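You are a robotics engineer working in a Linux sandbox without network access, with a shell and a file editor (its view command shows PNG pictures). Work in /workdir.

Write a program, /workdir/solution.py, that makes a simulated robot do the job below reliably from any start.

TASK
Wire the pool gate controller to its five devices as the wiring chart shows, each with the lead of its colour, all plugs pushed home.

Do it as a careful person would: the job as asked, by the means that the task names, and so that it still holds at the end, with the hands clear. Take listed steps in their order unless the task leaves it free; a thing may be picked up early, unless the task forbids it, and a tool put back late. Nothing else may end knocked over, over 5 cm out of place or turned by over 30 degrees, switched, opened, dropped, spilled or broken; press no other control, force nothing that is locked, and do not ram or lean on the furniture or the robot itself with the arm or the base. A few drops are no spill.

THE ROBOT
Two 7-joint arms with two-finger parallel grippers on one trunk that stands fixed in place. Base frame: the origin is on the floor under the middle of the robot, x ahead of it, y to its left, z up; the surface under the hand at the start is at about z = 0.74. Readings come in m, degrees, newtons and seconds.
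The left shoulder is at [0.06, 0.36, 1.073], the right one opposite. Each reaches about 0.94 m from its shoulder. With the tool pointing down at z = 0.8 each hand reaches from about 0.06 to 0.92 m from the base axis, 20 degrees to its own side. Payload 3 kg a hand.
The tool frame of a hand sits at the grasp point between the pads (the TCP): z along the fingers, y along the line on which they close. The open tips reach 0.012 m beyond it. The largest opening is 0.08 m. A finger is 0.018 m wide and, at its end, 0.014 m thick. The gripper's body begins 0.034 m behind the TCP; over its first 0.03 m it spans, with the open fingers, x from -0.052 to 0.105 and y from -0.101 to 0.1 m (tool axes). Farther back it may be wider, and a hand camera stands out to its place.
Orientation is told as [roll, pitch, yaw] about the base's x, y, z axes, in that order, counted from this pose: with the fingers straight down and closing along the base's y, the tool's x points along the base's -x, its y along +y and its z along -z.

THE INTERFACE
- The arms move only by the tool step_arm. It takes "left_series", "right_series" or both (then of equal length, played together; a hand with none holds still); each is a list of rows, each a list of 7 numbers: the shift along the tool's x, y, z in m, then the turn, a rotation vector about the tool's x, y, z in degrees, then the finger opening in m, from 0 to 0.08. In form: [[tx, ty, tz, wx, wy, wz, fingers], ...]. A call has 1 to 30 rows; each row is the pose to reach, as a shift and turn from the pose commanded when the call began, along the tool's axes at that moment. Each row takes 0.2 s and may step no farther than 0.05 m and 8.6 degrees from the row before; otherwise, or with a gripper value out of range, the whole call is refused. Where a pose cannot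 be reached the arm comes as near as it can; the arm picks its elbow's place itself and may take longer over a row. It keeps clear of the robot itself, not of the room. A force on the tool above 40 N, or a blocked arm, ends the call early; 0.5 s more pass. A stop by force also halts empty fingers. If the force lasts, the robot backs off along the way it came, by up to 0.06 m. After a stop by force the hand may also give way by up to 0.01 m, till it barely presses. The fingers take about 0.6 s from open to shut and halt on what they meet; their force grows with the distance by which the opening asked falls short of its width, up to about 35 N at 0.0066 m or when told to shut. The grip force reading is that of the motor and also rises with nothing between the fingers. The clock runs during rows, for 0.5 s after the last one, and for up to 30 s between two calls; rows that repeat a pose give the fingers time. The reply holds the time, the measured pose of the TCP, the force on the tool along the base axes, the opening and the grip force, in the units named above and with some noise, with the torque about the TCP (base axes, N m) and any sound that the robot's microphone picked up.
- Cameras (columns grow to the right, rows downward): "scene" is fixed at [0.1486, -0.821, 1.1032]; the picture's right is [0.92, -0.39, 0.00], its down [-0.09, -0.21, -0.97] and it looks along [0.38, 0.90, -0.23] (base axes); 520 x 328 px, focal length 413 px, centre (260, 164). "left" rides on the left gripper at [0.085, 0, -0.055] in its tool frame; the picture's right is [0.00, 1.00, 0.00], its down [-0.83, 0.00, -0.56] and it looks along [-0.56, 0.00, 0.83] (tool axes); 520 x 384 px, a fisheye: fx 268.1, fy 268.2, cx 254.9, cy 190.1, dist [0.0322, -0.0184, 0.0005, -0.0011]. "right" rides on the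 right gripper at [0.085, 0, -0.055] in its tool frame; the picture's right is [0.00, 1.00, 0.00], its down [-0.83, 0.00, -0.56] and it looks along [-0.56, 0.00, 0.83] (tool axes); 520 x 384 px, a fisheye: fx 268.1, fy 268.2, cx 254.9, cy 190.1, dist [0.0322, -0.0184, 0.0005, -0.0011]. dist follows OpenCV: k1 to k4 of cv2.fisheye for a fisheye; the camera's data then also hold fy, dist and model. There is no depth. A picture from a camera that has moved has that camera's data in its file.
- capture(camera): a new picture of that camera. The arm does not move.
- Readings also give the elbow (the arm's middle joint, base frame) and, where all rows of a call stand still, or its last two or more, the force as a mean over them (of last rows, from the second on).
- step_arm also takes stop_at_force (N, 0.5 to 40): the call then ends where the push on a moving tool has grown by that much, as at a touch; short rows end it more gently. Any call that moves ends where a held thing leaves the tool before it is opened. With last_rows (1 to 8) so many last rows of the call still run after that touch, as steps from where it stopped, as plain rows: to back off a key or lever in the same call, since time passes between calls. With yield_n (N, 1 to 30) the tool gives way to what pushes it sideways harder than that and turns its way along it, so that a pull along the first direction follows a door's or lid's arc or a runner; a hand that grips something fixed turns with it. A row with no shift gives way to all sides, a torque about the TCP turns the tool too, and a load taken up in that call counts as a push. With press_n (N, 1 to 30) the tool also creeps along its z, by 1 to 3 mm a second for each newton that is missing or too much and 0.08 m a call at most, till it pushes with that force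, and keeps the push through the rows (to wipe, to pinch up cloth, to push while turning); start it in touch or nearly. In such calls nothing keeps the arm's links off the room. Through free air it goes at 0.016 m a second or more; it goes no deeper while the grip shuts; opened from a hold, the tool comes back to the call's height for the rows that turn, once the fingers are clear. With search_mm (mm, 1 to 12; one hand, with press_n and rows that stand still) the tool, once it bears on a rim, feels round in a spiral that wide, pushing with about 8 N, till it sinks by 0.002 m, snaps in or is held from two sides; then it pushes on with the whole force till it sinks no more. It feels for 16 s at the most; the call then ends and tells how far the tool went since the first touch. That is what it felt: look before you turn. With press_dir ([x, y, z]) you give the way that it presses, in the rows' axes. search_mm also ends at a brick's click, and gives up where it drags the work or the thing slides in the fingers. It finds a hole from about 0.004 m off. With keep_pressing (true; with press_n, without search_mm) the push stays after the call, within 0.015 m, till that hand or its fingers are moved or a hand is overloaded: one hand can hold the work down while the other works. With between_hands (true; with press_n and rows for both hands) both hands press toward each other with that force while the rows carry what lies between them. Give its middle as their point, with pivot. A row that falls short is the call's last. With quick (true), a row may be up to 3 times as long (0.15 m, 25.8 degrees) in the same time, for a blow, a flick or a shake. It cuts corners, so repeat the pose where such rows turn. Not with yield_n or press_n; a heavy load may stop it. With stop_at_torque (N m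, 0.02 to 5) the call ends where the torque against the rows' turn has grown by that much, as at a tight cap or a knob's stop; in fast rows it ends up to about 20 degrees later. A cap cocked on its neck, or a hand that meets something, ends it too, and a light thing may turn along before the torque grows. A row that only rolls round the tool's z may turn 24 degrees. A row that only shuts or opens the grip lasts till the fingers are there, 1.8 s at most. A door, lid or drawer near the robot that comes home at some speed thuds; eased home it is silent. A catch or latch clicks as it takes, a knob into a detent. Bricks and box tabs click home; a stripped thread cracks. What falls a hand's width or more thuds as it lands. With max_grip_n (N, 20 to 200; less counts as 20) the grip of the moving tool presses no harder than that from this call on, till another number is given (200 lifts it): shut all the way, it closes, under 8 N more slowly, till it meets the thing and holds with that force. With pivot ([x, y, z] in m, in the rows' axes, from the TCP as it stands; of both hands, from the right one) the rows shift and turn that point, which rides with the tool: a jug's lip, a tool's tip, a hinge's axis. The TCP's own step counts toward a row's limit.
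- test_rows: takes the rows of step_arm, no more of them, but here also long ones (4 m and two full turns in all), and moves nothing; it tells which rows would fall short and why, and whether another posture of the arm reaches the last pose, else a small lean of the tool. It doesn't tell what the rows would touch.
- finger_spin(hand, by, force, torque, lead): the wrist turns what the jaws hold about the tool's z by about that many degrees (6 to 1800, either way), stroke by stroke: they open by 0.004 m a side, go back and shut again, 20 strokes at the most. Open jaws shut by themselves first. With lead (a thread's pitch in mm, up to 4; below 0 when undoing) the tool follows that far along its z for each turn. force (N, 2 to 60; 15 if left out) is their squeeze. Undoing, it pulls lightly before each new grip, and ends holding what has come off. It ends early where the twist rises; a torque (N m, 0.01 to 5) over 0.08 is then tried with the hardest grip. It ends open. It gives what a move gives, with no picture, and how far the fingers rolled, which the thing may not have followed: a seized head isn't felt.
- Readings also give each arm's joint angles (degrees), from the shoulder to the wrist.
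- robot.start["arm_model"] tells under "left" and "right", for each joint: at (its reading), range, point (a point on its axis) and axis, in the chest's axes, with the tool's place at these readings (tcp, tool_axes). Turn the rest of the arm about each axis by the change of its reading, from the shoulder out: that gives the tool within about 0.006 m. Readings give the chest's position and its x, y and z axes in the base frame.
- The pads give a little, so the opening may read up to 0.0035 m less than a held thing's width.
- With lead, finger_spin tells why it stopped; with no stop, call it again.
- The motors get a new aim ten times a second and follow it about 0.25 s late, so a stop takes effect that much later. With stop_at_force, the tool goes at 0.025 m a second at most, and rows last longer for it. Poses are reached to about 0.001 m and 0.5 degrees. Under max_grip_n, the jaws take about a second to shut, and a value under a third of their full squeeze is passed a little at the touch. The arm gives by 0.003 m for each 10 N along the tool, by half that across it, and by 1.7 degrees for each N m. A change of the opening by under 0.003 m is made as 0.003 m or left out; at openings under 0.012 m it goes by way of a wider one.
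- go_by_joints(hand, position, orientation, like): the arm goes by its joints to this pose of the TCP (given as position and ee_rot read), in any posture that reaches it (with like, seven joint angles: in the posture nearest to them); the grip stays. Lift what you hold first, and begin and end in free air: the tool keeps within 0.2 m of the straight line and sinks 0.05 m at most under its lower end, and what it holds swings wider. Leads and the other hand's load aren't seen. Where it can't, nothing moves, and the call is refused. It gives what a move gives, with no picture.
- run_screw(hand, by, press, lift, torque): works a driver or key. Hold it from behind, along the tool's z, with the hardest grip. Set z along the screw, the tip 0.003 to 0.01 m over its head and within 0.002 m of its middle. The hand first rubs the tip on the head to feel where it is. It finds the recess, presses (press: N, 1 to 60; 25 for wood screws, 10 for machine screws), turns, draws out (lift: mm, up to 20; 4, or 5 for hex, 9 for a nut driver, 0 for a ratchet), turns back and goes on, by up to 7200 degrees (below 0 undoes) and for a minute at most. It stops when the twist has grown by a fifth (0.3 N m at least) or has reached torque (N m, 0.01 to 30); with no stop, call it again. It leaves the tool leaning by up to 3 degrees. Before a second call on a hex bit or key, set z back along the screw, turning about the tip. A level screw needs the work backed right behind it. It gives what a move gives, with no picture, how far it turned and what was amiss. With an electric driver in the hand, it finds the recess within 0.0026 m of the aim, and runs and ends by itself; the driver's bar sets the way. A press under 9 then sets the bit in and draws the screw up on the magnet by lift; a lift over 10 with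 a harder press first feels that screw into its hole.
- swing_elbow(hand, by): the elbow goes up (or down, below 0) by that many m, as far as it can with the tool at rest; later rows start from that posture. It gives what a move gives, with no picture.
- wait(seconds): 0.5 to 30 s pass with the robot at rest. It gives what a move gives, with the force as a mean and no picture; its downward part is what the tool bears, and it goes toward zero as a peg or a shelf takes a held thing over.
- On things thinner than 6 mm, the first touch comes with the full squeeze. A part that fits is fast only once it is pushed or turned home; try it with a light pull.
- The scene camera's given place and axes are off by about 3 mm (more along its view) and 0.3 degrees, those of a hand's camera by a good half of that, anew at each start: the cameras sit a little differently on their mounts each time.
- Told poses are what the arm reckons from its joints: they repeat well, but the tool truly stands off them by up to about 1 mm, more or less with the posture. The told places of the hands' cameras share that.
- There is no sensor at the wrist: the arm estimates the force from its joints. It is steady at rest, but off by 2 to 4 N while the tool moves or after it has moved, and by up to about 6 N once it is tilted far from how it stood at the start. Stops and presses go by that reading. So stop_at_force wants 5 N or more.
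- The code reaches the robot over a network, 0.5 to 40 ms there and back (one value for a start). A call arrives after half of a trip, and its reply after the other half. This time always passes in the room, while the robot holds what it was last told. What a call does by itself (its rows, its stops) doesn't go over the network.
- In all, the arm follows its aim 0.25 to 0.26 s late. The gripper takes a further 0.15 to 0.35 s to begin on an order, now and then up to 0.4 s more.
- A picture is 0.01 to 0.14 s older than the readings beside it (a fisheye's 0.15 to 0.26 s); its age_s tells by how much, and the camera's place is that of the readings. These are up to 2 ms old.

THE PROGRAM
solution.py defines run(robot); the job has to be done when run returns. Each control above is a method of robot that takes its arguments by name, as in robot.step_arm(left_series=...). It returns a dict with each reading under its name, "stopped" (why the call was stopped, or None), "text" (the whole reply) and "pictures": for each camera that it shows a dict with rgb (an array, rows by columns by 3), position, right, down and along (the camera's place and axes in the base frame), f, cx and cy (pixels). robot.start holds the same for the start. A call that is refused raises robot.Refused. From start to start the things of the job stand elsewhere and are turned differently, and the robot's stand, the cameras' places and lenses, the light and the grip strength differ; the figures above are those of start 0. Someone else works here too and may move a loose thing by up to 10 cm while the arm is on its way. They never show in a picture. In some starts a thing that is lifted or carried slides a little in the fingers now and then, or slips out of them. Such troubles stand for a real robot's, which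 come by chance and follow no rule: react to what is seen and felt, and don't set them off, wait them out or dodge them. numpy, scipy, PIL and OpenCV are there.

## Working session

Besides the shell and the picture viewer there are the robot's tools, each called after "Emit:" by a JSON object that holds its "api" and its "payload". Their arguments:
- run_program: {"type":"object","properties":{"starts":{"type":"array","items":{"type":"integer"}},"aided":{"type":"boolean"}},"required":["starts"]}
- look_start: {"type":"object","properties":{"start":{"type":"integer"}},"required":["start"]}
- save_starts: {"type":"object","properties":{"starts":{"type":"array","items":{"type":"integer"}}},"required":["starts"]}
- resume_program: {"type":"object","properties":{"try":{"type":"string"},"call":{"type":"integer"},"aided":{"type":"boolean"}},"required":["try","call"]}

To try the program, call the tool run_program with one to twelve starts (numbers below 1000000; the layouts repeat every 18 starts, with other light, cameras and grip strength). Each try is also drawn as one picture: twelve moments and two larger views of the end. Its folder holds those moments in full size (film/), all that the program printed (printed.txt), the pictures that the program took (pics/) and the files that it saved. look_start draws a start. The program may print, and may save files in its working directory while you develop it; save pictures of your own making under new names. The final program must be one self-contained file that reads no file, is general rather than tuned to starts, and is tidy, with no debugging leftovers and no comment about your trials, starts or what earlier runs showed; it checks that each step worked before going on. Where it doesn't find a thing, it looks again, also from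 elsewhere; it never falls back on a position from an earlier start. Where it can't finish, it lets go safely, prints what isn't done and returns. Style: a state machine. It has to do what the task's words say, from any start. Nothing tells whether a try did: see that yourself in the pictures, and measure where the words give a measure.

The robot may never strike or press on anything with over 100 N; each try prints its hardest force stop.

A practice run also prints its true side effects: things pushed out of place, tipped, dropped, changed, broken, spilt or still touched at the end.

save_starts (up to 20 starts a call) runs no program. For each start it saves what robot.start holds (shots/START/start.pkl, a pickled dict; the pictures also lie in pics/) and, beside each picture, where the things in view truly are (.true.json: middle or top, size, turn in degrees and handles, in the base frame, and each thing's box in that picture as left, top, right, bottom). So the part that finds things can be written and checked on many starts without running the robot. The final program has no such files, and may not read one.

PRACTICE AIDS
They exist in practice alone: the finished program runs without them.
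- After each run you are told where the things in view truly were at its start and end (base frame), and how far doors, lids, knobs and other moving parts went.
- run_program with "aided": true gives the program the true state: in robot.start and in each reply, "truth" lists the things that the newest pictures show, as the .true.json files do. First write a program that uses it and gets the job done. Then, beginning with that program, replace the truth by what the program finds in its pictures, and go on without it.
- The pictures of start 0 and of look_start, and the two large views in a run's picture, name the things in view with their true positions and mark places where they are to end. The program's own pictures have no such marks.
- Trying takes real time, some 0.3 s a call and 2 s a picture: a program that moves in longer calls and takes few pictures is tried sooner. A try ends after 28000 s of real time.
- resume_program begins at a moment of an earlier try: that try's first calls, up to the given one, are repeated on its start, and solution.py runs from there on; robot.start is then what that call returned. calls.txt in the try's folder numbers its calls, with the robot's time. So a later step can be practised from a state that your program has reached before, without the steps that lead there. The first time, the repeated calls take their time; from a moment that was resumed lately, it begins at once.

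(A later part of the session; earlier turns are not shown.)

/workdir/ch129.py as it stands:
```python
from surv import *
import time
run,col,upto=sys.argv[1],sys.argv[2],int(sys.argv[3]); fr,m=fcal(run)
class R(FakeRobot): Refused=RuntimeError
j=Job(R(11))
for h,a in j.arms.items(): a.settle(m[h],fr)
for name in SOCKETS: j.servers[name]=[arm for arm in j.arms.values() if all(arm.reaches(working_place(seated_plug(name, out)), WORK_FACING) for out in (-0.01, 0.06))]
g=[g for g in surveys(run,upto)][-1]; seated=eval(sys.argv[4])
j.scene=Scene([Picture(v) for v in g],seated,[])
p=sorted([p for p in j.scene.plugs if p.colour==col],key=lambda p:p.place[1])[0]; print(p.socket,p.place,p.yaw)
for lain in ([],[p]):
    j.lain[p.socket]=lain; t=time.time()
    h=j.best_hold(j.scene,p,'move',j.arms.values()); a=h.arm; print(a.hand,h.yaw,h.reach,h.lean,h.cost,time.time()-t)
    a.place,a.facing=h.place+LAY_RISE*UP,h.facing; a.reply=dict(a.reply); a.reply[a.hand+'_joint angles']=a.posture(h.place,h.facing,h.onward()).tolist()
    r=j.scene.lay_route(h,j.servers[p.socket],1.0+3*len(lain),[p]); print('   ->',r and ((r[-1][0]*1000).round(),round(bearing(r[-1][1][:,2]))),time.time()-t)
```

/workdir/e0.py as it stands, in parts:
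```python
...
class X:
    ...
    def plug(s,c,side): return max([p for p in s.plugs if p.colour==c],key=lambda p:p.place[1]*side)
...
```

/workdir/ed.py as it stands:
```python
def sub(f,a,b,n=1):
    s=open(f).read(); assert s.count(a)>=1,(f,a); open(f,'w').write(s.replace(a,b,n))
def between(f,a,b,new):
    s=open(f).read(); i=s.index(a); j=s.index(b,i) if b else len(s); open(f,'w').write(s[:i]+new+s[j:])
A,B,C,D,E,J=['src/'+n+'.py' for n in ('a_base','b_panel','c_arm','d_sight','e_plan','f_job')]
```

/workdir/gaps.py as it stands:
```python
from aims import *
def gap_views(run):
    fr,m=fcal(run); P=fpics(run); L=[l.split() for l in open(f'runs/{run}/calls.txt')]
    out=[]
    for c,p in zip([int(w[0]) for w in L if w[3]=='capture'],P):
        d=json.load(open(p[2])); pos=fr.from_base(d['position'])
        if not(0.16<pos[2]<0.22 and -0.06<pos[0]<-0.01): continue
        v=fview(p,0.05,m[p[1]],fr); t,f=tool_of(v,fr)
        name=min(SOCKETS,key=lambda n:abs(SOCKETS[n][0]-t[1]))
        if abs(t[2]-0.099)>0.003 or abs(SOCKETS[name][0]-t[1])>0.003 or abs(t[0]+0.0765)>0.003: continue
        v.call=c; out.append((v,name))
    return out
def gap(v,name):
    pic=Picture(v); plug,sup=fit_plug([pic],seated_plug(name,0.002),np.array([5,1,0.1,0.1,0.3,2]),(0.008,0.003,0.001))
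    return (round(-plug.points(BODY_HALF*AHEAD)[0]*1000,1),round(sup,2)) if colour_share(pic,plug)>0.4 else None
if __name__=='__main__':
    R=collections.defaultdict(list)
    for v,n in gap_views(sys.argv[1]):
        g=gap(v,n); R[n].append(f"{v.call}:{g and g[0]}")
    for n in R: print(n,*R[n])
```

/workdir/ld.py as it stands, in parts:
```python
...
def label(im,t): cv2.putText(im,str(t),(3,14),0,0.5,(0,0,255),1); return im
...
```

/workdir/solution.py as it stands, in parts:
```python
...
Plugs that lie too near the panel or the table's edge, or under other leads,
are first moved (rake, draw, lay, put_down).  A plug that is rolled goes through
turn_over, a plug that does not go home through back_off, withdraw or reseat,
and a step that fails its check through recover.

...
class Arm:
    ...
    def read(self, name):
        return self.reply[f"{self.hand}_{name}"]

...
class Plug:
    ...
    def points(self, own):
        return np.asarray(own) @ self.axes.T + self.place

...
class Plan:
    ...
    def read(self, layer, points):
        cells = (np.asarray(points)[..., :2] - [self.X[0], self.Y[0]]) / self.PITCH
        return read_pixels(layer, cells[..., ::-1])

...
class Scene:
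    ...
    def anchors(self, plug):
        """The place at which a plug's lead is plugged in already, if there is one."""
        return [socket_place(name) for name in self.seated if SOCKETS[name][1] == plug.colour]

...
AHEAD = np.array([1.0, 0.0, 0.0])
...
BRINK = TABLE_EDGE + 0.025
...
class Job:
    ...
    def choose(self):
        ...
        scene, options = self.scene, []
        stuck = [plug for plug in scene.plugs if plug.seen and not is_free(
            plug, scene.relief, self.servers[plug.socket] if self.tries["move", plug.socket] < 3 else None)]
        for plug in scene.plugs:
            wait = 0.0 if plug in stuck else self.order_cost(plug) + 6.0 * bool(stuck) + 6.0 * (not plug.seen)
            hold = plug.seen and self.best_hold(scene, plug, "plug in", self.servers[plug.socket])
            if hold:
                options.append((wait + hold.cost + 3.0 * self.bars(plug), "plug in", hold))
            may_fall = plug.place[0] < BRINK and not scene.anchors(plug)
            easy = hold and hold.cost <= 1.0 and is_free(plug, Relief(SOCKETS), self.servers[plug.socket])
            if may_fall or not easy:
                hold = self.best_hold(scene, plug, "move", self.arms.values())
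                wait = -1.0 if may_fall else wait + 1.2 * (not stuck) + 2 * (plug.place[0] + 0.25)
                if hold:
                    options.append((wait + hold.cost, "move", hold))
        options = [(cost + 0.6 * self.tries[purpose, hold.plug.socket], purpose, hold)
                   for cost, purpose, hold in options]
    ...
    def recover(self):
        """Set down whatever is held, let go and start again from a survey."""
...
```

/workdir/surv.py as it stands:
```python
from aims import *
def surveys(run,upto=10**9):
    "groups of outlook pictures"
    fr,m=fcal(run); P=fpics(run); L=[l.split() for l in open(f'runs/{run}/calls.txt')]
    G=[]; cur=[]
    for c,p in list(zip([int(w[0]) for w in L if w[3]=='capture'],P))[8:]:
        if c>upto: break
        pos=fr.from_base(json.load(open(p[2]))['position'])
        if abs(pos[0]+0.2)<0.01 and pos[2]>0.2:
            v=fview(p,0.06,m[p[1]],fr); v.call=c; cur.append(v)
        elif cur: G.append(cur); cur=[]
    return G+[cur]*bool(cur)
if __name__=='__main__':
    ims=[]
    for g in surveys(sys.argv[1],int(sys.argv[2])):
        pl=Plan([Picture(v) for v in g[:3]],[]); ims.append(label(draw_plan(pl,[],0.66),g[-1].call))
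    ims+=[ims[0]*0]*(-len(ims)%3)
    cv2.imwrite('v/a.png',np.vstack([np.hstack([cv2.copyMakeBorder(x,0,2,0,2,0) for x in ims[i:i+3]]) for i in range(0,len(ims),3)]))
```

View /workdir/v/a.png

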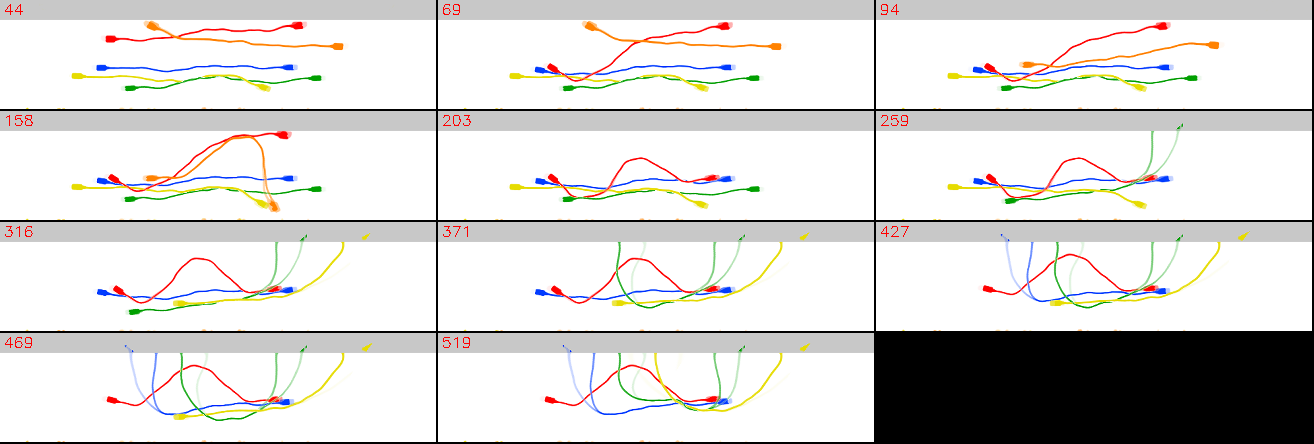

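```bash
cd /workdir && cat > x3.py <<'EOF'
from ed import *
sub(J,"may_fall = plug.place[0] < BRINK and not scene.anchors(plug)","may_fall = min(plug.place[0], plug.points(0.035 * AHEAD)[0]) < BRINK and not scene.anchors(plug)")
sub(A,'''are first moved (rake, draw, lay, put_down).  A plug that is rolled goes through
turn_over, a plug that does not go home through back_off, withdraw or reseat,
and a step that fails its check through recover.''','''are first moved (rake, draw, lay, put_down).  A plug that is not level in the
jaws goes through turn_over, one that does not go home through back_off,
withdraw or reseat, and a step that fails its check through recover.''')
EOF
python3 x3.py; cat src/[a-f]_*.py > solution.py; python3 -m py_compile solution.py; awk 'length>120{print FILENAME":"FNR": "length}' solution.py; python3 -m pyflakes solution.py 2>&1 | head; rm -rf src_063; cp -r src src_063; diff -r src_050 src | grep '^[<>]' | cut -c1-140; python3 ch129.py 050_start129 orange 130 "{}" | tail -3
```

```text
python3.13: No module named pyflakes
< are first moved (rake, draw, lay, put_down).  A flat tip on edge goes through
< turn_over, a plug that does not go home through back_off, withdraw or reseat,
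< and a step that fails its check through recover.
> are first moved (rake, draw, lay, put_down).  A plug that is not level in the
> jaws goes through turn_over, one that does not go home through back_off,
> withdraw or reseat, and a step that fails its check through recover.
<         key = len(onward), *np.round(np.r_[place / 0.02, facing[:, 1:].ravel() / 0.12]).astype(int)
>         last = [facing, *(pose[1] for pose in onward)][-1]
>         key = len(onward), *np.round(np.r_[place / 0.02, facing[:, 1:].ravel() / 0.12, last[:, 1] / 0.3]).astype(int)
>     def rolled(self, angle):
>         return Plug(self.colour, self.place, self.axes @ turn("x", angle))
> 
> 
> 
> def sight_on_edge(picture, guess):
>     """The plug that the jaws have by its edges, told without its roll; None if the picture does not show it."""
>     plug, _ = fit_plug([picture], guess.rolled(45), np.array([3, 0.5, 0.5, 0.1, 2, 0.5]))
>     return plug.rolled(-45) if colour_share(picture, guess) > 0.4 else None
> # How far the cable may turn a plug that has been let go.
> SPRING_BACK = 18
> # Where a fingertip meets the table, ahead of the TCP.
> FINGER_TIP = (-0.003, 0.0015, 0.006)
<         self.arm, self.to_socket = None, False
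>         self.arm, self.later = None, []
<         return [(self.place + HOVER * UP, self.facing)] + [carrying(self.place[1])] * self.to_socket
>         return [(self.place + HOVER * UP, self.facing), *self.later]
<         hold.to_socket = True
>         hold.later = [carrying(hold.place[1])]
< def moving_holds(plug):
<     """Holds, on the body or the cable, by which a plug can be brought elsewhere."""
> def moving_holds(plug, turning):
>     """Holds, on the body or the cable, by which a plug can be brought elsewhere, `turning` it towards the panel."""
>     spin = np.clip(np.clip(plug.yaw, -40, 40) - plug.yaw, -70, 70)
>     for hold in holds:
>         if turning and spin and hold.reach < SHORT_REACH:
>             over = np.array([min(hold.place[0], CARRY_X), hold.place[1], hold.place[2] + LAY_RISE])
>             hold.later = [(over, camera_ahead(hold.lean, round(hold.yaw + spin)))]
>     def catch(self, hold):
>         """How surely, from 0 to 1, another lead lies between the fingers."""
>         return self._present(self.foreign[hold.plug.colour], hold.place, hold.yaw, FINGER_TIP,
>                              np.linspace(-hold.opening / 2, hold.opening / 2, 9))
> 
<         present = functools.partial(self._present, place=hold.place, yaw=hold.yaw, along=(-0.003, 0.0015, 0.006))
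>         present = functools.partial(self._present, place=hold.place, yaw=hold.yaw, along=FINGER_TIP)
<                      present(self.foreign[plug.colour], across=np.linspace(-half, half, 9)))
>                      self.catch(hold))
<     def _spots(self, hold, urge):
>     def _spots(self, hold, urge, earlier):
<             spots.append((crowding + strain + 4 * travel + near_edge + urge * abs(y - SOCKETS[plug.socket][0]),
<                           place, yaw))
>             again = sum(np.linalg.norm(old.place - place) < 0.04 and abs(wrap(old.yaw - yaw)) < 30 for old in earlier)
>             astray = urge * abs(y - SOCKETS[plug.socket][0]) + (urge - 1) * abs(yaw) / 600
>             spots.append((crowding + strain + 4 * travel + near_edge + 0.4 * again + astray, place, yaw))
<     def lay_route(self, hold, arms, urge):
>     def lay_route(self, hold, arms, urge, earlier):
<         `urge` is the cost of each metre between that spot and the plug's socket.
>         `urge` is the cost of each metre between that spot and the plug's socket;
>         `earlier` are the ways it has lain before, which did not serve.
<         for cost, place, yaw in self._spots(hold, urge):
>         for cost, place, yaw in self._spots(hold, urge, earlier):
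<             ready = working_holds(Plug(plug.colour, place, turn("z", yaw)))[0]
>             ready, sprung = (working_holds(Plug(plug.colour, place, turn("z", yaw + more * np.sign(yaw))))[0]
>                              for more in (0, SPRING_BACK))
<                     and able_arm(arms, ready.place, ready.facing, ready.onward())
>                     and all(able_arm(arms, each.place, each.facing, each.onward()) for each in (ready, sprung))
< MOST_ACTIONS = 80
> MOST_ACTIONS = 60
> # The openings between which the jaws have a plug by its edges, because its cable has rolled it half way over.
> EDGE_WIDTHS = 0.017, 0.0213
<         self.servers, self.pictures, self.scene = {}, [], None
>         self.servers, self.pictures, self.scene, self.lain = {}, [], None, collections.defaultdict(list)
>     def by_edges(self):
>         return self.arm.read("grip_width") > min(EDGE_WIDTHS)
> 
<             may_fall = plug.place[0] < BRINK and not scene.anchors(plug)
>             may_fall = min(plug.place[0], plug.points(0.035 * AHEAD)[0]) < BRINK and not scene.anchors(plug)
<         holds = working_holds(plug) if purpose == "plug in" else moving_holds(plug)
>         holds = working_holds(plug) if purpose == "plug in" else moving_holds(plug, bool(self.lain[plug.socket]))
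<         require(width < (0.017 if hold.on_body else 0.0055), "the jaws closed on more than the lead")
>         alone = hold.plug.covered.max() < 0.3 and (hold.gap > 2 * CABLE_RADIUS or self.scene.catch(hold) < 0.3)
>         widest = 0.0055 if not hold.on_body else max(EDGE_WIDTHS) if alone else min(EDGE_WIDTHS)
>         require(width < widest, "the jaws closed on more than the lead")
<         if self.purpose == "plug in" and 0.0127 < width < CLEAN_WIDTH:
>         if self.purpose == "plug in" and (0.0127 < width < CLEAN_WIDTH or self.by_edges()):
<         route = self.scene.lay_route(self.hold, self.servers[self.socket], urge)
>         self.lain[self.socket].append(self.hold.plug)
>         route = self.scene.lay_route(self.hold, self.servers[self.socket], urge, self.lain[self.socket])
<         lying = Plug(hold.plug.colour, np.r_[(hold.place + GRIP_BACK * heading(hold.yaw))[:2], BODY_HALF[2]],
<                      turn("z", hold.yaw))
<         self.note_held(lying)
>         height = np.hypot(*BODY_HALF[1:]) if self.by_edges() else BODY_HALF[2]
>         middle = np.r_[(hold.place + GRIP_BACK * heading(hold.yaw))[:2], height]
>         self.note_held(Plug(hold.plug.colour, middle, turn("z", hold.yaw)))
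>         if self.by_edges():
>             self.tow((arm.place + 0.008 * UP, arm.facing))
>             arm.grip(0.0)
<         plug = sight_held(picture, guess)
>         plug = (sight_on_edge if self.by_edges() else sight_held)(picture, guess)
<         if CHART[colour][2] == "flat" and not (self.felt_level or tip_is_level(picture, plug)):
>         if self.by_edges() or CHART[colour][2] == "flat" and not (self.felt_level or tip_is_level(picture, plug)):
<         helper = self.other()
>         helper, least = self.other(), 0.6 * TIPS[CHART[self.held.colour][2]][1]
<             if 0.005 < width < 0.0125:
>             if least < width < 0.0125:
<             place = place + facing[:, 2] * (0.004 if width <= 0.005 else -0.004)
>             place = place + facing[:, 2] * (0.004 if width <= least else -0.004)
<         """A flat tip stands on edge: the other hand takes it and gives it a quarter turn between the open jaws."""
>         """A plug is not level: the other hand takes its tip and rolls it between the open jaws."""
<         width = self.take_tip(*take)
<         if width and width > 0.0095:
>         roll = 45 * self.by_edges()
>         width = self.take_tip(take[0], take[1] @ turn("z", roll * helper.side))
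>         level = 0 if width and width > 0.0095 else 90
>         if roll == level:
<             helper.glide((helper.place, helper.facing @ turn("z", 90 * helper.side)))
>             helper.glide((helper.place, helper.facing @ turn("z", (level - roll) * helper.side)))
   -> (array([-169., -308.,   16.]), 100) 20.472140312194824
right -78 0.008 35.0 0.495 0.7727513313293457
   -> (array([-178., -300.,   16.]), 180) 0.982424259185791
```

Emit:
{"api": "run_program", "payload": {"starts": [138,139,140,141,142,143,144,145,146,147,148,149]}}

```text
start 138: the program ran to its end; ended at 1227 s after 739 calls; force stops 0; side effects: none; picture: runs/063_start138/film.png
truly, at the start (base frame, m): blue gate lead middle [0.507, 0.016, 0.743]; blue plug middle [0.507, 0.304, 0.747], turned 0.0 degrees; blue plug middle [0.507, -0.271, 0.747], turned -180.0 degrees; red gate lead middle [0.612, -0.011, 0.743]; red plug middle [0.593, 0.275, 0.747], turned 0.0 degrees; red plug middle [0.632, -0.295, 0.747], turned -176.0 degrees; green gate lead middle [0.466, -0.066, 0.744]; green plug middle [0.447, 0.219, 0.747], turned 4.0 degrees; green plug middle [0.475, -0.353, 0.747], turned -178.0 degrees; orange gate lead middle [0.586, -0.13, 0.743]; orange plug middle [0.632, 0.149, 0.748], turned -23.0 degrees; orange plug middle [0.569, -0.416, 0.747], turned 177.0 degrees; yellow gate lead middle [0.476, 0.088, 0.744]; yellow plug middle [0.483, 0.375, 0.747], turned -2.0 degrees; yellow plug middle [0.447, -0.192, 0.748], turned 160.0 degrees
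truly, at the end (base frame, m): blue gate lead middle [0.515, 0.031, 0.762]; blue plug middle [0.642, 0.165, 0.79], turned -90.0 degrees; blue plug middle [0.642, -0.14, 0.79], turned -91.0 degrees; red gate lead middle [0.513, 0.134, 0.758]; red plug middle [0.641, 0.285, 0.79], turned -91.0 degrees; red plug middle [0.641, -0.005, 0.789], turned -90.0 degrees; green gate lead middle [0.525, -0.108, 0.758]; green plug middle [0.643, 0.04, 0.79], turned -90.0 degrees; green plug middle [0.643, -0.26, 0.79], turned -90.0 degrees; orange gate lead middle [0.53, -0.174, 0.762]; orange plug middle [0.641, -0.095, 0.79], turned -90.0 degrees; orange plug middle [0.641, -0.345, 0.79], turned -90.0 degrees; yellow gate lead middle [0.533, -0.218, 0.763]; yellow plug middle [0.642, -0.05, 0.79], turned -90.0 degrees; yellow plug middle [0.642, -0.425, 0.79], turned -90.0 degrees
All ten plugs are home.

start 139: the program ran to its end; ended at 1003 s after 604 calls; force stops 0; side effects: none; picture: runs/063_start139/film.png
truly, at the start (base frame, m): blue gate lead middle [0.649, 0.065, 0.743]; blue plug middle [0.634, 0.351, 0.747], turned 4.0 degrees; blue plug middle [0.664, -0.221, 0.747], turned -177.0 degrees; red gate lead middle [0.666, -0.021, 0.744]; red plug middle [0.625, 0.261, 0.748], turned 12.0 degrees; red plug middle [0.692, -0.304, 0.747], turned -176.0 degrees; green gate lead middle [0.467, -0.093, 0.743]; green plug middle [0.472, 0.195, 0.747], turned -1.0 degrees; green plug middle [0.464, -0.381, 0.747], turned 179.0 degrees; orange gate lead middle [0.595, -0.093, 0.743]; orange plug middle [0.655, 0.186, 0.748], turned -16.0 degrees; orange plug middle [0.538, -0.373, 0.747], turned 168.0 degrees; yellow gate lead middle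 [0.501, 0.055, 0.743]; yellow plug middle [0.471, 0.341, 0.747], turned 6.0 degrees; yellow plug middle [0.531, -0.231, 0.747], turned -174.0 degrees
truly, at the end (base frame, m): blue gate lead middle [0.576, 0.095, 0.76]; blue plug middle [0.692, 0.215, 0.79], turned -90.0 degrees; blue plug middle [0.693, -0.089, 0.79], turned -90.0 degrees; red gate lead middle [0.564, 0.188, 0.759]; red plug middle [0.691, 0.335, 0.79], turned -90.0 degrees; red plug middle [0.691, 0.045, 0.79], turned -73.0 degrees; green gate lead middle [0.567, -0.082, 0.761]; green plug middle [0.693, 0.09, 0.79], turned -90.0 degrees; green plug middle [0.693, -0.21, 0.79], turned -90.0 degrees; orange gate lead middle [0.574, -0.131, 0.76]; orange plug middle [0.691, -0.045, 0.79], turned -90.0 degrees; orange plug middle [0.691, -0.295, 0.79], turned -90.0 degrees; yellow gate lead middle [0.582, -0.18, 0.764]; yellow plug middle [0.693, 0.0, 0.79], turned -90.0 degrees; yellow plug middle [0.693, -0.374, 0.79], turned -90.0 degrees
All ten plugs are home.

start 140: the program ran to its end; ended at 1344 s after 814 calls; force stops 0; side effects: none; picture: runs/063_start140/film.png
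truly, at the start (base frame, m): blue gate lead middle [0.554, 0.143, 0.743]; blue plug middle [0.53, 0.428, 0.747], turned 1.0 degrees; blue plug middle [0.584, -0.143, 0.747], turned -175.0 degrees; red gate lead middle [0.522, -0.069, 0.743]; red plug middle [0.567, 0.208, 0.747], turned -22.0 degrees; red plug middle [0.503, -0.352, 0.747], turned 175.0 degrees; green gate lead middle [0.382, -0.081, 0.743]; green plug middle [0.37, 0.207, 0.747], turned 3.0 degrees; green plug middle [0.396, -0.369, 0.747], turned -177.0 degrees; orange gate lead middle [0.541, 0.032, 0.745]; orange plug middle [0.568, 0.311, 0.747], turned -12.0 degrees; orange plug middle [0.496, -0.247, 0.747], turned 172.0 degrees; yellow gate lead middle [0.398, 0.019, 0.743]; yellow plug middle [0.388, 0.307, 0.747], turned 2.0 degrees; yellow plug middle [0.407, -0.268, 0.747], turned -178.0 degrees
truly, at the end (base frame, m): blue gate lead middle [0.466, 0.085, 0.764]; blue plug middle [0.592, 0.215, 0.79], turned -90.0 degrees; blue plug middle [0.592, -0.089, 0.79], turned 88.0 degrees; red gate lead middle [0.462, 0.19, 0.758]; red plug middle [0.591, 0.045, 0.79], turned -90.0 degrees; green gate lead middle [0.467, -0.072, 0.758]; green plug middle [0.593, 0.09, 0.79], turned -90.0 degrees; green plug middle [0.593, -0.21, 0.79], turned -90.0 degrees; orange gate lead middle [0.5, -0.1, 0.763]; orange plug middle [0.591, -0.044, 0.79], turned -92.0 degrees; orange plug middle [0.591, -0.295, 0.791], turned -90.0 degrees; yellow gate lead middle [0.477, -0.187, 0.76]; yellow plug middle [0.593, 0.0, 0.79], turned -90.0 degrees; yellow plug middle [0.592, -0.375, 0.79], turned -90.0 degrees
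All ten plugs are home.

start 141: the program ran to its end; ended at 1440 s after 836 calls; force stops 1, the hardest at 40 N; side effects: none; picture: runs/063_start141/film.png
truly, at the start (base frame, m): blue gate lead middle [0.598, 0.113, 0.743]; blue plug middle [0.638, 0.397, 0.748], turned -17.0 degrees; blue plug middle [0.575, -0.174, 0.747], turned 175.0 degrees; red gate lead middle [0.682, 0.084, 0.743]; red plug middle [0.713, 0.368, 0.747], turned -6.0 degrees; red plug middle [0.651, -0.2, 0.747], turned 174.0 degrees; green gate lead middle [0.536, 0.129, 0.743]; green plug middle [0.547, 0.416, 0.747], turned -2.0 degrees; green plug middle [0.527, -0.159, 0.747], turned 178.0 degrees; orange gate lead middle [0.617, 0.22, 0.743]; orange plug middle [0.61, 0.505, 0.747], turned -1.0 degrees; orange plug middle [0.625, -0.066, 0.747], turned -178.0 degrees; yellow gate lead middle [0.654, 0.284, 0.743]; yellow plug middle [0.65, 0.571, 0.747], turned 1.0 degrees; yellow plug middle [0.657, -0.004, 0.747], turned -179.0 degrees
truly, at the end (base frame, m): blue gate lead middle [0.613, 0.224, 0.761]; blue plug middle [0.742, 0.365, 0.79], turned -90.0 degrees; blue plug middle [0.742, 0.061, 0.79], turned -90.0 degrees; red gate lead middle [0.624, 0.361, 0.76]; red plug middle [0.741, 0.485, 0.79], turned -90.0 degrees; red plug middle [0.74, 0.195, 0.791], turned -90.0 degrees; green gate lead middle [0.634, 0.101, 0.757]; green plug middle [0.743, 0.24, 0.79], turned -90.0 degrees; green plug middle [0.743, -0.06, 0.79], turned -90.0 degrees; orange gate lead middle [0.613, 0.01, 0.76]; orange plug middle [0.741, 0.105, 0.79], turned -90.0 degrees; orange plug middle [0.741, -0.144, 0.79], turned -91.0 degrees; yellow gate lead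 middle [0.652, 0.001, 0.766]; yellow plug middle [0.742, 0.151, 0.79], turned -92.0 degrees; yellow plug middle [0.742, -0.224, 0.791], turned -90.0 degrees
All ten plugs are home.

start 142: the program ran to its end; ended at 1210 s after 730 calls; force stops 0; side effects: none; picture: runs/063_start142/film.png
truly, at the start (base frame, m): blue gate lead middle [0.65, 0.164, 0.743]; blue plug middle [0.617, 0.45, 0.747], turned 8.0 degrees; blue plug middle [0.706, -0.117, 0.747], turned -162.0 degrees; red gate lead middle [0.675, -0.058, 0.744]; red plug middle [0.678, 0.225, 0.747], turned -7.0 degrees; red plug middle [0.695, -0.342, 0.747], turned -177.0 degrees; green gate lead middle [0.521, 0.038, 0.743]; green plug middle [0.52, 0.326, 0.747], turned 0.0 degrees; green plug middle [0.524, -0.25, 0.747], turned -180.0 degrees; orange gate lead middle [0.736, 0.151, 0.743]; orange plug middle [0.733, 0.436, 0.747], turned 1.0 degrees; orange plug middle [0.738, -0.135, 0.747], turned -179.0 degrees; yellow gate lead middle [0.59, 0.034, 0.743]; yellow plug middle [0.576, 0.321, 0.747], turned 3.0 degrees; yellow plug middle [0.604, -0.253, 0.747], turned -177.0 degrees
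truly, at the end (base frame, m): blue gate lead middle [0.625, 0.124, 0.761]; blue plug middle [0.742, 0.265, 0.79], turned -90.0 degrees; blue plug middle [0.742, -0.039, 0.79], turned -91.0 degrees; red gate lead middle [0.62, 0.253, 0.758]; red plug middle [0.741, 0.095, 0.79], turned -90.0 degrees; green gate lead middle [0.633, 0.012, 0.76]; green plug middle [0.743, 0.14, 0.79], turned -90.0 degrees; green plug middle [0.743, -0.16, 0.79], turned -90.0 degrees; orange gate lead middle [0.641, -0.063, 0.767]; orange plug middle [0.74, 0.005, 0.791], turned -90.0 degrees; orange plug middle [0.741, -0.245, 0.791], turned -90.0 degrees; yellow gate lead middle [0.647, -0.103, 0.764]; yellow plug middle [0.742, 0.05, 0.79], turned -90.0 degrees; yellow plug middle [0.743, -0.325, 0.791], turned -90.0 degrees
All ten plugs are home.

start 143: the program ran to its end; ended at 1279 s after 782 calls; force stops 0; side effects: none; picture: runs/063_start143/film.png
truly, at the start (base frame, m): blue gate lead middle [0.483, 0.047, 0.743]; blue plug middle [0.493, 0.323, 0.747], turned -24.0 degrees; blue plug middle [0.505, -0.237, 0.747], turned 180.0 degrees; red gate lead middle [0.633, 0.127, 0.743]; red plug middle [0.641, 0.413, 0.747], turned -2.0 degrees; red plug middle [0.626, -0.158, 0.747], turned 178.0 degrees; green gate lead middle [0.416, -0.012, 0.743]; green plug middle [0.425, 0.276, 0.747], turned -2.0 degrees; green plug middle [0.408, -0.3, 0.747], turned 178.0 degrees; orange gate lead middle [0.564, 0.14, 0.743]; orange plug middle [0.599, 0.423, 0.747], turned -7.0 degrees; orange plug middle [0.528, -0.144, 0.747], turned 173.0 degrees; yellow gate lead middle [0.494, 0.197, 0.744]; yellow plug middle [0.521, 0.482, 0.747], turned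 -5.0 degrees; yellow plug middle [0.485, -0.088, 0.747], turned 180.0 degrees
truly, at the end (base frame, m): blue gate lead middle [0.525, 0.085, 0.76]; blue plug middle [0.642, 0.265, 0.79], turned -90.0 degrees; blue plug middle [0.642, -0.04, 0.79], turned -90.0 degrees; red gate lead middle [0.517, 0.25, 0.758]; red plug middle [0.64, 0.385, 0.789], turned -90.0 degrees; red plug middle [0.641, 0.095, 0.79], turned -90.0 degrees; green gate lead middle [0.532, -0.004, 0.757]; green plug middle [0.643, 0.14, 0.79], turned -90.0 degrees; green plug middle [0.643, -0.16, 0.79], turned -90.0 degrees; orange gate lead middle [0.514, -0.091, 0.762]; orange plug middle [0.641, 0.005, 0.79], turned -12.0 degrees; orange plug middle [0.641, -0.245, 0.79], turned -117.0 degrees; yellow gate lead middle [0.547, -0.101, 0.769]; yellow plug middle [0.642, 0.051, 0.79], turned -91.0 degrees; yellow plug middle [0.643, -0.325, 0.79], turned -90.0 degrees
All ten plugs are home.

start 144: the program ran to its end; ended at 1207 s after 728 calls; force stops 0; side effects: none; picture: runs/063_start144/film.png
truly, at the start (base frame, m): blue gate lead middle [0.571, 0.082, 0.743]; blue plug middle [0.593, 0.368, 0.747], turned -5.0 degrees; blue plug middle [0.548, -0.203, 0.748], turned 178.0 degrees; red gate lead middle [0.504, 0.004, 0.744]; red plug middle [0.542, 0.286, 0.747], turned -7.0 degrees; red plug middle [0.487, -0.28, 0.747], turned 170.0 degrees; green gate lead middle [0.377, 0.017, 0.743]; green plug middle [0.356, 0.304, 0.747], turned 4.0 degrees; green plug middle [0.399, -0.271, 0.747], turned -176.0 degrees; orange gate lead middle [0.53, 0.013, 0.743]; orange plug middle [0.455, 0.285, 0.747], turned 24.0 degrees; orange plug middle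 [0.567, -0.268, 0.747], turned -174.0 degrees; yellow gate lead middle [0.529, 0.202, 0.744]; yellow plug middle [0.464, 0.479, 0.747], turned 16.0 degrees; yellow plug middle [0.587, -0.074, 0.747], turned 178.0 degrees
truly, at the end (base frame, m): blue gate lead middle [0.485, 0.128, 0.759]; blue plug middle [0.592, 0.265, 0.79], turned -90.0 degrees; blue plug middle [0.592, -0.04, 0.79], turned -90.0 degrees; red gate lead middle [0.465, 0.264, 0.759]; red plug middle [0.591, 0.385, 0.79], turned -90.0 degrees; red plug middle [0.59, 0.095, 0.789], turned -90.0 degrees; green gate lead middle [0.471, 0.0, 0.758]; green plug middle [0.593, 0.14, 0.79], turned -90.0 degrees; green plug middle [0.593, -0.16, 0.79], turned -90.0 degrees; orange gate lead middle [0.493, -0.075, 0.759]; orange plug middle [0.591, 0.005, 0.79], turned -90.0 degrees; orange plug middle [0.591, -0.245, 0.79], turned -90.0 degrees; yellow gate lead middle [0.483, -0.121, 0.76]; yellow plug middle [0.592, 0.05, 0.79], turned -90.0 degrees; yellow plug middle [0.593, -0.325, 0.79], turned -90.0 degrees
All ten plugs are home.

start 145: the program ran to its end; ended at 1518 s after 934 calls; force stops 0; side effects: none; picture: runs/063_start145/film.png
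truly, at the start (base frame, m): blue gate lead middle [0.608, 0.047, 0.743]; blue plug middle [0.603, 0.333, 0.747], turned 0.0 degrees; blue plug middle [0.608, -0.237, 0.747], turned -176.0 degrees; red gate lead middle [0.73, -0.016, 0.743]; red plug middle [0.726, 0.27, 0.747], turned 1.0 degrees; red plug middle [0.734, -0.301, 0.747], turned -179.0 degrees; green gate lead middle [0.616, -0.082, 0.744]; green plug middle [0.547, 0.189, 0.747], turned 6.0 degrees; green plug middle [0.649, -0.362, 0.747], turned -177.0 degrees; orange gate lead middle [0.659, 0.039, 0.743]; orange plug middle [0.67, 0.325, 0.747], turned -3.0 degrees; orange plug middle [0.649, -0.246, 0.747], turned 178.0 degrees; yellow gate lead middle [0.639, 0.129, 0.744]; yellow plug middle [0.671, 0.414, 0.747], turned -13.0 degrees; yellow plug middle [0.573, -0.148, 0.747], turned 157.0 degrees
truly, at the end (base frame, m): blue gate lead middle [0.616, 0.06, 0.76]; blue plug middle [0.742, 0.215, 0.79], turned -90.0 degrees; blue plug middle [0.742, -0.09, 0.79], turned -90.0 degrees; red gate lead middle [0.621, 0.168, 0.761]; red plug middle [0.741, 0.045, 0.79], turned 90.0 degrees; green gate lead middle [0.623, -0.032, 0.767]; green plug middle [0.743, 0.09, 0.79], turned -120.0 degrees; green plug middle [0.743, -0.21, 0.79], turned -91.0 degrees; orange gate lead middle [0.651, -0.109, 0.778]; orange plug middle [0.741, -0.045, 0.79], turned 90.0 degrees; orange plug middle [0.74, -0.294, 0.79], turned 77.0 degrees; yellow gate lead middle [0.659, -0.145, 0.758]; yellow plug middle [0.742, 0.0, 0.79], turned -90.0 degrees; yellow plug middle [0.742, -0.374, 0.79], turned -94.0 degrees
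grasp: the jaws closed on nothing
lay: no free spot for the plug
All ten plugs are home.

start 146: the program ran to its end; ended at 1060 s after 652 calls; force stops 0; side effects: none; picture: runs/063_start146/film.png
truly, at the start (base frame, m): blue gate lead middle [0.681, 0.042, 0.743]; blue plug middle [0.679, 0.33, 0.747], turned 0.0 degrees; blue plug middle [0.682, -0.245, 0.747], turned -180.0 degrees; red gate lead middle [0.639, -0.074, 0.743]; red plug middle [0.63, 0.212, 0.747], turned 2.0 degrees; red plug middle [0.649, -0.36, 0.747], turned -178.0 degrees; green gate lead middle [0.491, -0.079, 0.743]; green plug middle [0.467, 0.208, 0.747], turned 5.0 degrees; green plug middle [0.516, -0.366, 0.747], turned -175.0 degrees; orange gate lead middle [0.579, -0.032, 0.743]; orange plug middle [0.586, 0.254, 0.747], turned -1.0 degrees; orange plug middle [0.572, -0.318, 0.747], turned 179.0 degrees; yellow gate lead middle [0.511, 0.088, 0.743]; yellow plug middle [0.528, 0.375, 0.747], turned -4.0 degrees; yellow plug middle [0.479, -0.197, 0.748], turned 169.0 degrees
truly, at the end (base frame, m): blue gate lead middle [0.564, 0.059, 0.76]; blue plug middle [0.692, 0.215, 0.79], turned -90.0 degrees; blue plug middle [0.693, -0.09, 0.79], turned -90.0 degrees; red gate lead middle [0.56, 0.189, 0.759]; red plug middle [0.691, 0.335, 0.79], turned -90.0 degrees; red plug middle [0.691, 0.045, 0.79], turned -90.0 degrees; green gate lead middle [0.57, -0.045, 0.758]; green plug middle [0.693, 0.09, 0.79], turned -90.0 degrees; green plug middle [0.693, -0.21, 0.79], turned -90.0 degrees; orange gate lead middle [0.564, -0.159, 0.76]; orange plug middle [0.69, -0.045, 0.791], turned -90.0 degrees; orange plug middle [0.691, -0.295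, 0.79], turned -90.0 degrees; yellow gate lead middle [0.576, -0.186, 0.762]; yellow plug middle [0.692, 0.0, 0.79], turned -90.0 degrees; yellow plug middle [0.693, -0.374, 0.79], turned -90.0 degrees
All ten plugs are home.

start 147: the program ran to its end; ended at 2406 s after 1443 calls; force stops 0; side effects: none; picture: runs/063_start147/film.png
truly, at the start (base frame, m): blue gate lead middle [0.725, 0.032, 0.744]; blue plug middle [0.716, 0.318, 0.747], turned 3.0 degrees; blue plug middle [0.717, -0.252, 0.747], turned -173.0 degrees; red gate lead middle [0.665, -0.056, 0.744]; red plug middle [0.695, 0.228, 0.748], turned -5.0 degrees; red plug middle [0.636, -0.34, 0.747], turned 174.0 degrees; green gate lead middle [0.546, -0.088, 0.743]; green plug middle [0.518, 0.199, 0.747], turned 6.0 degrees; green plug middle [0.577, -0.374, 0.747], turned -174.0 degrees; orange gate lead middle [0.719, 0.104, 0.745]; orange plug middle [0.696, 0.387, 0.747], turned 3.0 degrees; orange plug middle [0.734, -0.18, 0.747], turned -179.0 degrees; yellow gate lead middle [0.679, 0.217, 0.743]; yellow plug middle [0.629, 0.5, 0.747], turned 10.0 degrees; yellow plug middle [0.743, -0.061, 0.75], turned -166.0 degrees
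truly, at the end (base frame, m): blue gate lead middle [0.624, 0.089, 0.759]; blue plug middle [0.742, 0.265, 0.79], turned -90.0 degrees; blue plug middle [0.742, -0.039, 0.79], turned -90.0 degrees; red gate lead middle [0.661, 0.227, 0.763]; red plug middle [0.74, 0.095, 0.79], turned -89.0 degrees; green gate lead middle [0.639, 0.019, 0.755]; green plug middle [0.743, 0.14, 0.79], turned -90.0 degrees; green plug middle [0.743, -0.159, 0.79], turned -91.0 degrees; orange gate lead middle [0.607, -0.136, 0.756]; orange plug middle [0.741, 0.005, 0.79], turned -90.0 degrees; orange plug middle [0.741, -0.245, 0.79], turned -90.0 degrees; yellow gate lead middle [0.659, -0.157, 0.774]; yellow plug middle [0.742, 0.05, 0.79], turned -90.0 degrees; yellow plug middle [0.743, -0.325, 0.79], turned -90.0 degrees
grasp: the jaws closed on nothing
grasp: the jaws closed on nothing
lay: the lead did not come along
grasp: a finger came down on something
grasp: a finger came down on something
lay: the lead did not come along
All ten plugs are home.

start 148: the program ran to its end; ended at 1209 s after 751 calls; force stops 1, the hardest at 40 N; side effects: none; picture: runs/063_start148/film.png
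truly, at the start (base frame, m): blue gate lead middle [0.631, 0.15, 0.743]; blue plug middle [0.602, 0.436, 0.747], turned 6.0 degrees; blue plug middle [0.661, -0.136, 0.747], turned -174.0 degrees; red gate lead middle [0.607, -0.069, 0.744]; red plug middle [0.657, 0.21, 0.747], turned -3.0 degrees; red plug middle [0.538, -0.343, 0.747], turned 174.0 degrees; green gate lead middle [0.592, -0.11, 0.744]; green plug middle [0.571, 0.176, 0.747], turned 1.0 degrees; green plug middle [0.628, -0.396, 0.747], turned -174.0 degrees; orange gate lead middle [0.591, 0.021, 0.744]; orange plug middle [0.633, 0.302, 0.748], turned -8.0 degrees; orange plug middle [0.561, -0.26, 0.747], turned -175.0 degrees; yellow gate lead middle [0.509, 0.094, 0.743]; yellow plug middle [0.496, 0.381, 0.747], turned 3.0 degrees; yellow plug middle [0.521, -0.193, 0.747], turned -177.0 degrees
truly, at the end (base frame, m): blue gate lead middle [0.643, 0.104, 0.779]; blue plug middle [0.693, 0.215, 0.79], turned 90.0 degrees; blue plug middle [0.692, -0.09, 0.79], turned -90.0 degrees; red gate lead middle [0.561, 0.198, 0.759]; red plug middle [0.691, 0.335, 0.79], turned -90.0 degrees; red plug middle [0.691, 0.045, 0.79], turned 127.0 degrees; green gate lead middle [0.583, -0.092, 0.764]; green plug middle [0.693, 0.09, 0.79], turned -90.0 degrees; green plug middle [0.693, -0.21, 0.79], turned -90.0 degrees; orange gate lead middle [0.585, -0.126, 0.763]; orange plug middle [0.69, -0.044, 0.79], turned -92.0 degrees; orange plug middle [0.691, -0.295, 0.79], turned -90.0 degrees; yellow gate lead middle [0.577, -0.193, 0.762]; yellow plug middle [0.692, 0.0, 0.79], turned -90.0 degrees; yellow plug middle [0.692, -0.375, 0.79], turned -90.0 degrees
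All ten plugs are home.

start 149: the program ran to its end; ended at 1609 s after 998 calls; force stops 0; side effects: none; picture: runs/063_start149/film.png
truly, at the start (base frame, m): blue gate lead middle [0.458, 0.105, 0.743]; blue plug middle [0.456, 0.393, 0.747], turned 0.0 degrees; blue plug middle [0.46, -0.182, 0.747], turned -180.0 degrees; red gate lead middle [0.547, -0.028, 0.743]; red plug middle [0.572, 0.256, 0.747], turned -6.0 degrees; red plug middle [0.511, -0.31, 0.747], turned 174.0 degrees; green gate lead middle [0.397, -0.022, 0.744]; green plug middle [0.411, 0.264, 0.749], turned -8.0 degrees; green plug middle [0.397, -0.31, 0.747], turned 179.0 degrees; orange gate lead middle [0.534, 0.12, 0.743]; orange plug middle [0.516, 0.405, 0.747], turned 3.0 degrees; orange plug middle [0.559, -0.165, 0.748], turned -177.0 degrees; yellow gate lead middle [0.401, 0.115, 0.743]; yellow plug middle [0.38, 0.401, 0.747], turned 5.0 degrees; yellow plug middle [0.422, -0.17, 0.747], turned -174.0 degrees
truly, at the end (base frame, m): blue gate lead middle [0.491, 0.099, 0.761]; blue plug middle [0.592, 0.265, 0.79], turned -91.0 degrees; blue plug middle [0.592, -0.04, 0.79], turned 90.0 degrees; red gate lead middle [0.499, 0.201, 0.758]; red plug middle [0.59, 0.385, 0.79], turned -90.0 degrees; red plug middle [0.591, 0.095, 0.79], turned -90.0 degrees; green gate lead middle [0.475, -0.02, 0.758]; green plug middle [0.593, 0.14, 0.79], turned -90.0 degrees; green plug middle [0.593, -0.16, 0.79], turned -90.0 degrees; orange gate lead middle [0.468, -0.128, 0.772]; orange plug middle [0.591, 0.005, 0.79], turned -122.0 degrees; orange plug middle [0.591, -0.245, 0.79], turned -90.0 degrees; yellow gate lead middle [0.48, -0.124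, 0.761]; yellow plug middle [0.592, 0.05, 0.79], turned -90.0 degrees; yellow plug middle [0.593, -0.324, 0.79], turned -90.0 degrees
lay: the lead did not come along
reseat: the jaws closed on nothing
All ten plugs are home.
```

```bash
cd /workdir && cmp solution.py runs/063_start138/solution.py && echo same && cat > chk.py <<'EOF'
from gaps import *
ims=[]
for s in (140,142,145,147):
    run=f'063_start{s}'; V=gap_views(run); last={n:v for v,n in V}
    print(s,{n:gap(v,n)[0] if gap(v,n) else None for n,v in last.items()})
    v=last['power supply']; ims.append(label(cv2.resize(bgr(v.rgb)[40:280,120:390],None,fx=1.4,fy=1.4,interpolation=cv2.INTER_CUBIC),f'{s} call {v.call}'))
cv2.imwrite('v/a.png',np.hstack(ims))
EOF
python3 chk.py; ls runs/063_start147/film
```

```text
same
0.7179333706281759 28
140 {'card reader': np.float64(0.8), 'network box': np.float64(-0.2), 'NETWORK': np.float64(0.2), 'gate strike': np.float64(0.1), 'READER': np.float64(0.7), 'exit button': np.float64(0.6), 'EXIT': np.float64(0.2), 'STRIKE': np.float64(-0.0), 'power supply': np.float64(1.0), 'POWER': np.float64(0.4)}
0.6784607973302524 28
142 {'exit button': np.float64(0.3), 'gate strike': np.float64(0.3), 'EXIT': np.float64(0.2), 'card reader': np.float64(0.4), 'network box': np.float64(0.4), 'NETWORK': np.float64(0.8), 'power supply': np.float64(0.2), 'STRIKE': np.float64(-0.1), 'READER': np.float64(0.3), 'POWER': np.float64(0.6)}
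0.6918346676716955 27
145 {'network box': np.float64(0.9), 'exit button': np.float64(0.3), 'NETWORK': np.float64(1.3), 'EXIT': np.float64(0.6), 'card reader': np.float64(-0.1), 'READER': np.float64(-0.7), 'gate strike': np.float64(0.6), 'STRIKE': np.float64(-1.3), 'power supply': np.float64(-0.7), 'POWER': np.float64(1.0)}
0.6726485478821326 28
147 {'exit button': np.float64(0.8), 'EXIT': np.float64(-0.2), 'gate strike': np.float64(0.4), 'STRIKE': np.float64(0.5), 'NETWORK': np.float64(0.2), 'card reader': np.float64(0.4), 'READER': np.float64(0.3), 'network box': np.float64(0.1), 'power supply': np.float64(0.4), 'POWER': np.float64(0.4)}
00_0s.png
01_52s.png
02_133s.png
03_216s.png
04_339s.png
05_529s.png
06_811s.png
07_1004s.png
08_1236s.png
09_1522s.png
10_2100s.png
11_2406s.png
```

View /workdir/v/a.png

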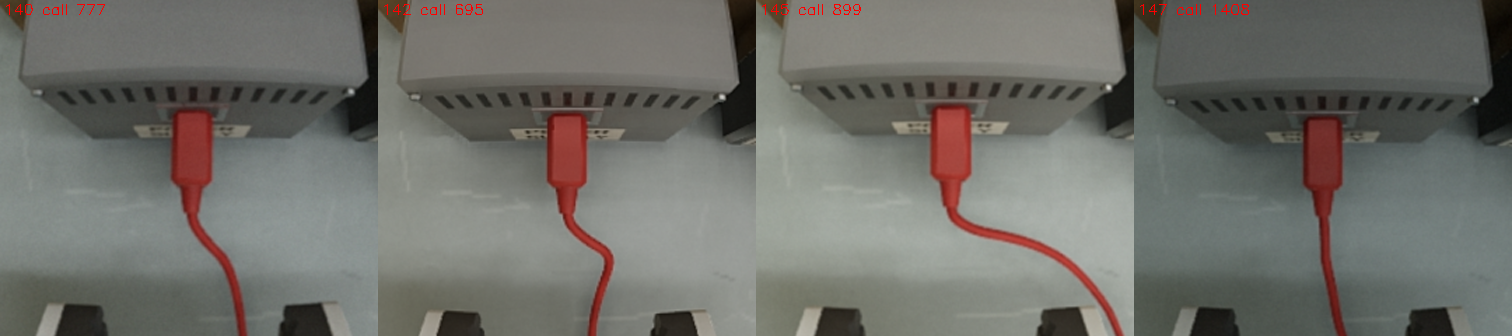

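View /workdir/runs/063_start147/film.png

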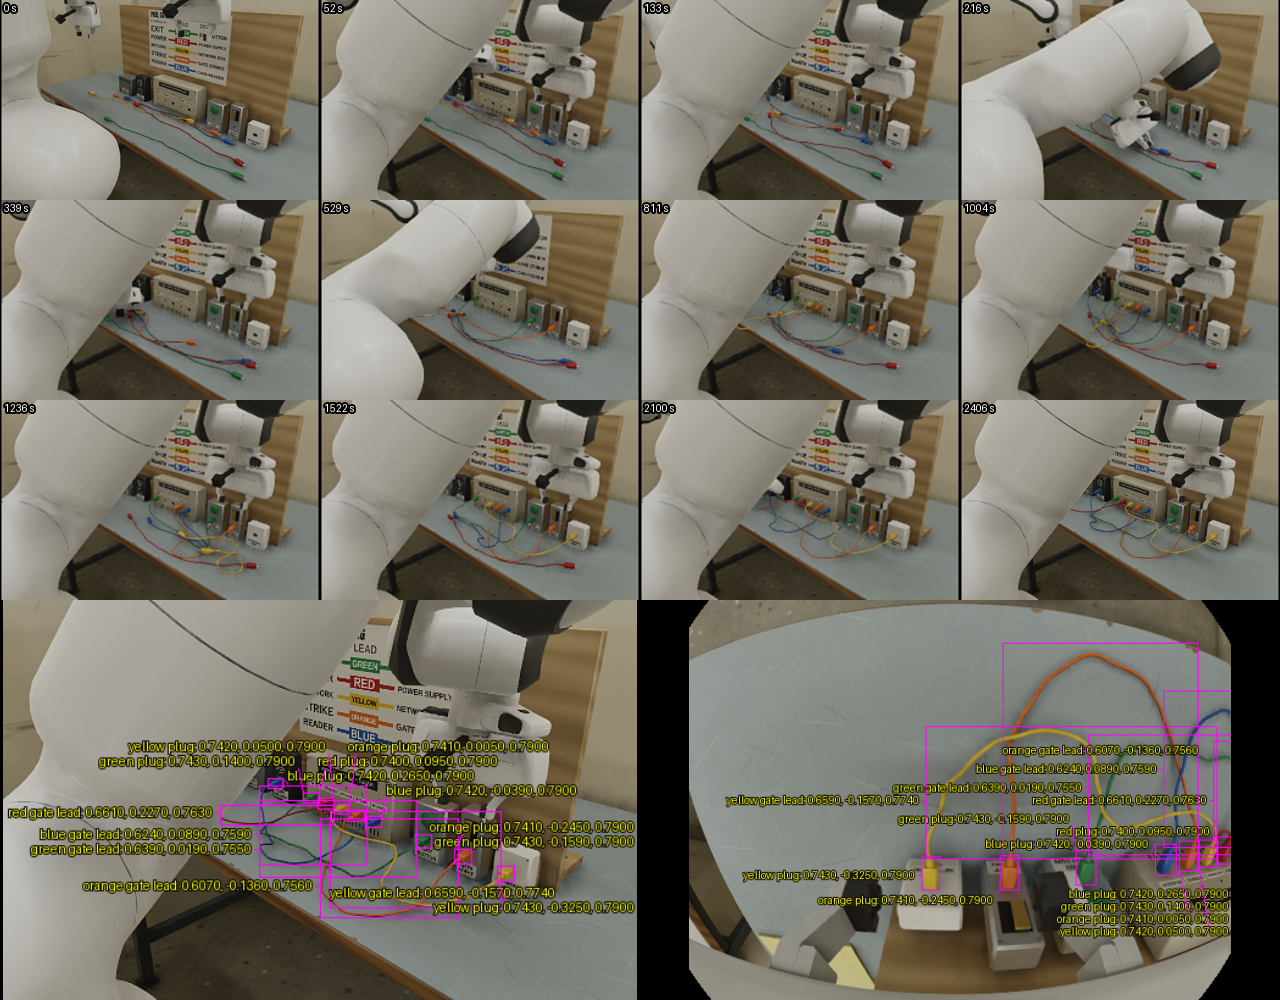

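```bash
cd /workdir && grep -nE "open\(|pickle|imwrite|imread|truth|TODO|debug|start [0-9]|import os|import sys" solution.py; grep -n "print(" solution.py; grep -nE "^\s*#" solution.py | cut -c1-135; python3 - <<'EOF'
import ast,re
s=open('/workdir/solution.py').read(); t=ast.parse(s)
names=[n.name for n in ast.walk(t) if isinstance(n,(ast.FunctionDef,ast.ClassDef))]+[x.id for n in t.body if isinstance(n,ast.Assign) for tg in n.targets for x in ast.walk(tg) if isinstance(x,ast.Name)]
print('unused:',[n for n in names if len(re.findall(r'\b'+n+r'\b',s))<2])
EOF
```

```text
1299:                print(f"{state.__name__}: {trouble}")
1832:        print("Not plugged in: " + ", ".join(undone) if undone else "All ten plugs are home.")
34:# ---------------------------------------------------------------- geometry
104:# ----------------------------------------------------------------- cameras
194:# -------------------------------------------------------------------- arms
196:# All work is done in one family of postures, with the elbow out to the side.
245:# ------------------------------------------------------------------- panel
250:# Housings from left to right: middle, width, height, grey value of the face.
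259:# The wiring chart: lead colour, controller port, device, kind of plug.
266:# Width, height and length of each kind of plug's metal tip.
270:# Every socket by name: its place along the panel and the lead that belongs in it.
557:# ------------------------------------------------------------ seeing leads
559:# Hue and usual saturation of each lead, with the table taken as neutral.
703:    # The metal tip may mirror a warm colour, though not one as strong as a lead's.
717:        # With the pictures weighed more evenly, only cables that lie on the table show in full.
831:# How far a held plug may be from a guess, as in Plug.changed, and the changes to search in units of that.
898:# --------------------------------------------------------- choosing a hold
909:# How far the cable may turn a plug that has been let go.
911:# Where a fingertip meets the table, ahead of the TCP.
920:# The hand in the tool's axes: body, motor, camera and wrist, and one finger from its pad outwards.
1222:# ----------------------------------------------------------------- the job
1231:# The first squeeze in newtons, and the widest opening at which it has a plug and nothing else.
1233:# The openings between which the jaws have a plug by its edges, because its cable has rolled it half way over.
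1235:# Turns of the plug, and heights, at which one hand offers it to the other.
1238:# Device ends go before their controller ends, and inner leads before those that will lie over them.
1242:# Upward tilts of the plug, and forces in newtons, with which it is pressed home.
1245:# The hand's lean makes up for a plug that has swivelled in the jaws, as far as the housings leave room.
1285:        # For each socket with a plug in it, whether the plug is home; and the gap seen when it had snapped in.
1315:    # -- looking
1401:    # -- choosing
1469:    # -- moving about
1507:    # -- freeing plugs
1565:        # The full squeeze would wedge a cable that lies between finger and plug hard against the table.
1597:    # -- plugging in
1654:            # A picture can mislead, so at every third doubt the light push is left to tell.
1662:        # A view from above tells height and pitch poorly, so before the first push small changes of them are ignored.
1699:        # A plug that had only crept out goes home without a snap; at every other try it is drawn out altogether.
1807:    # -- ending
unused: []
```

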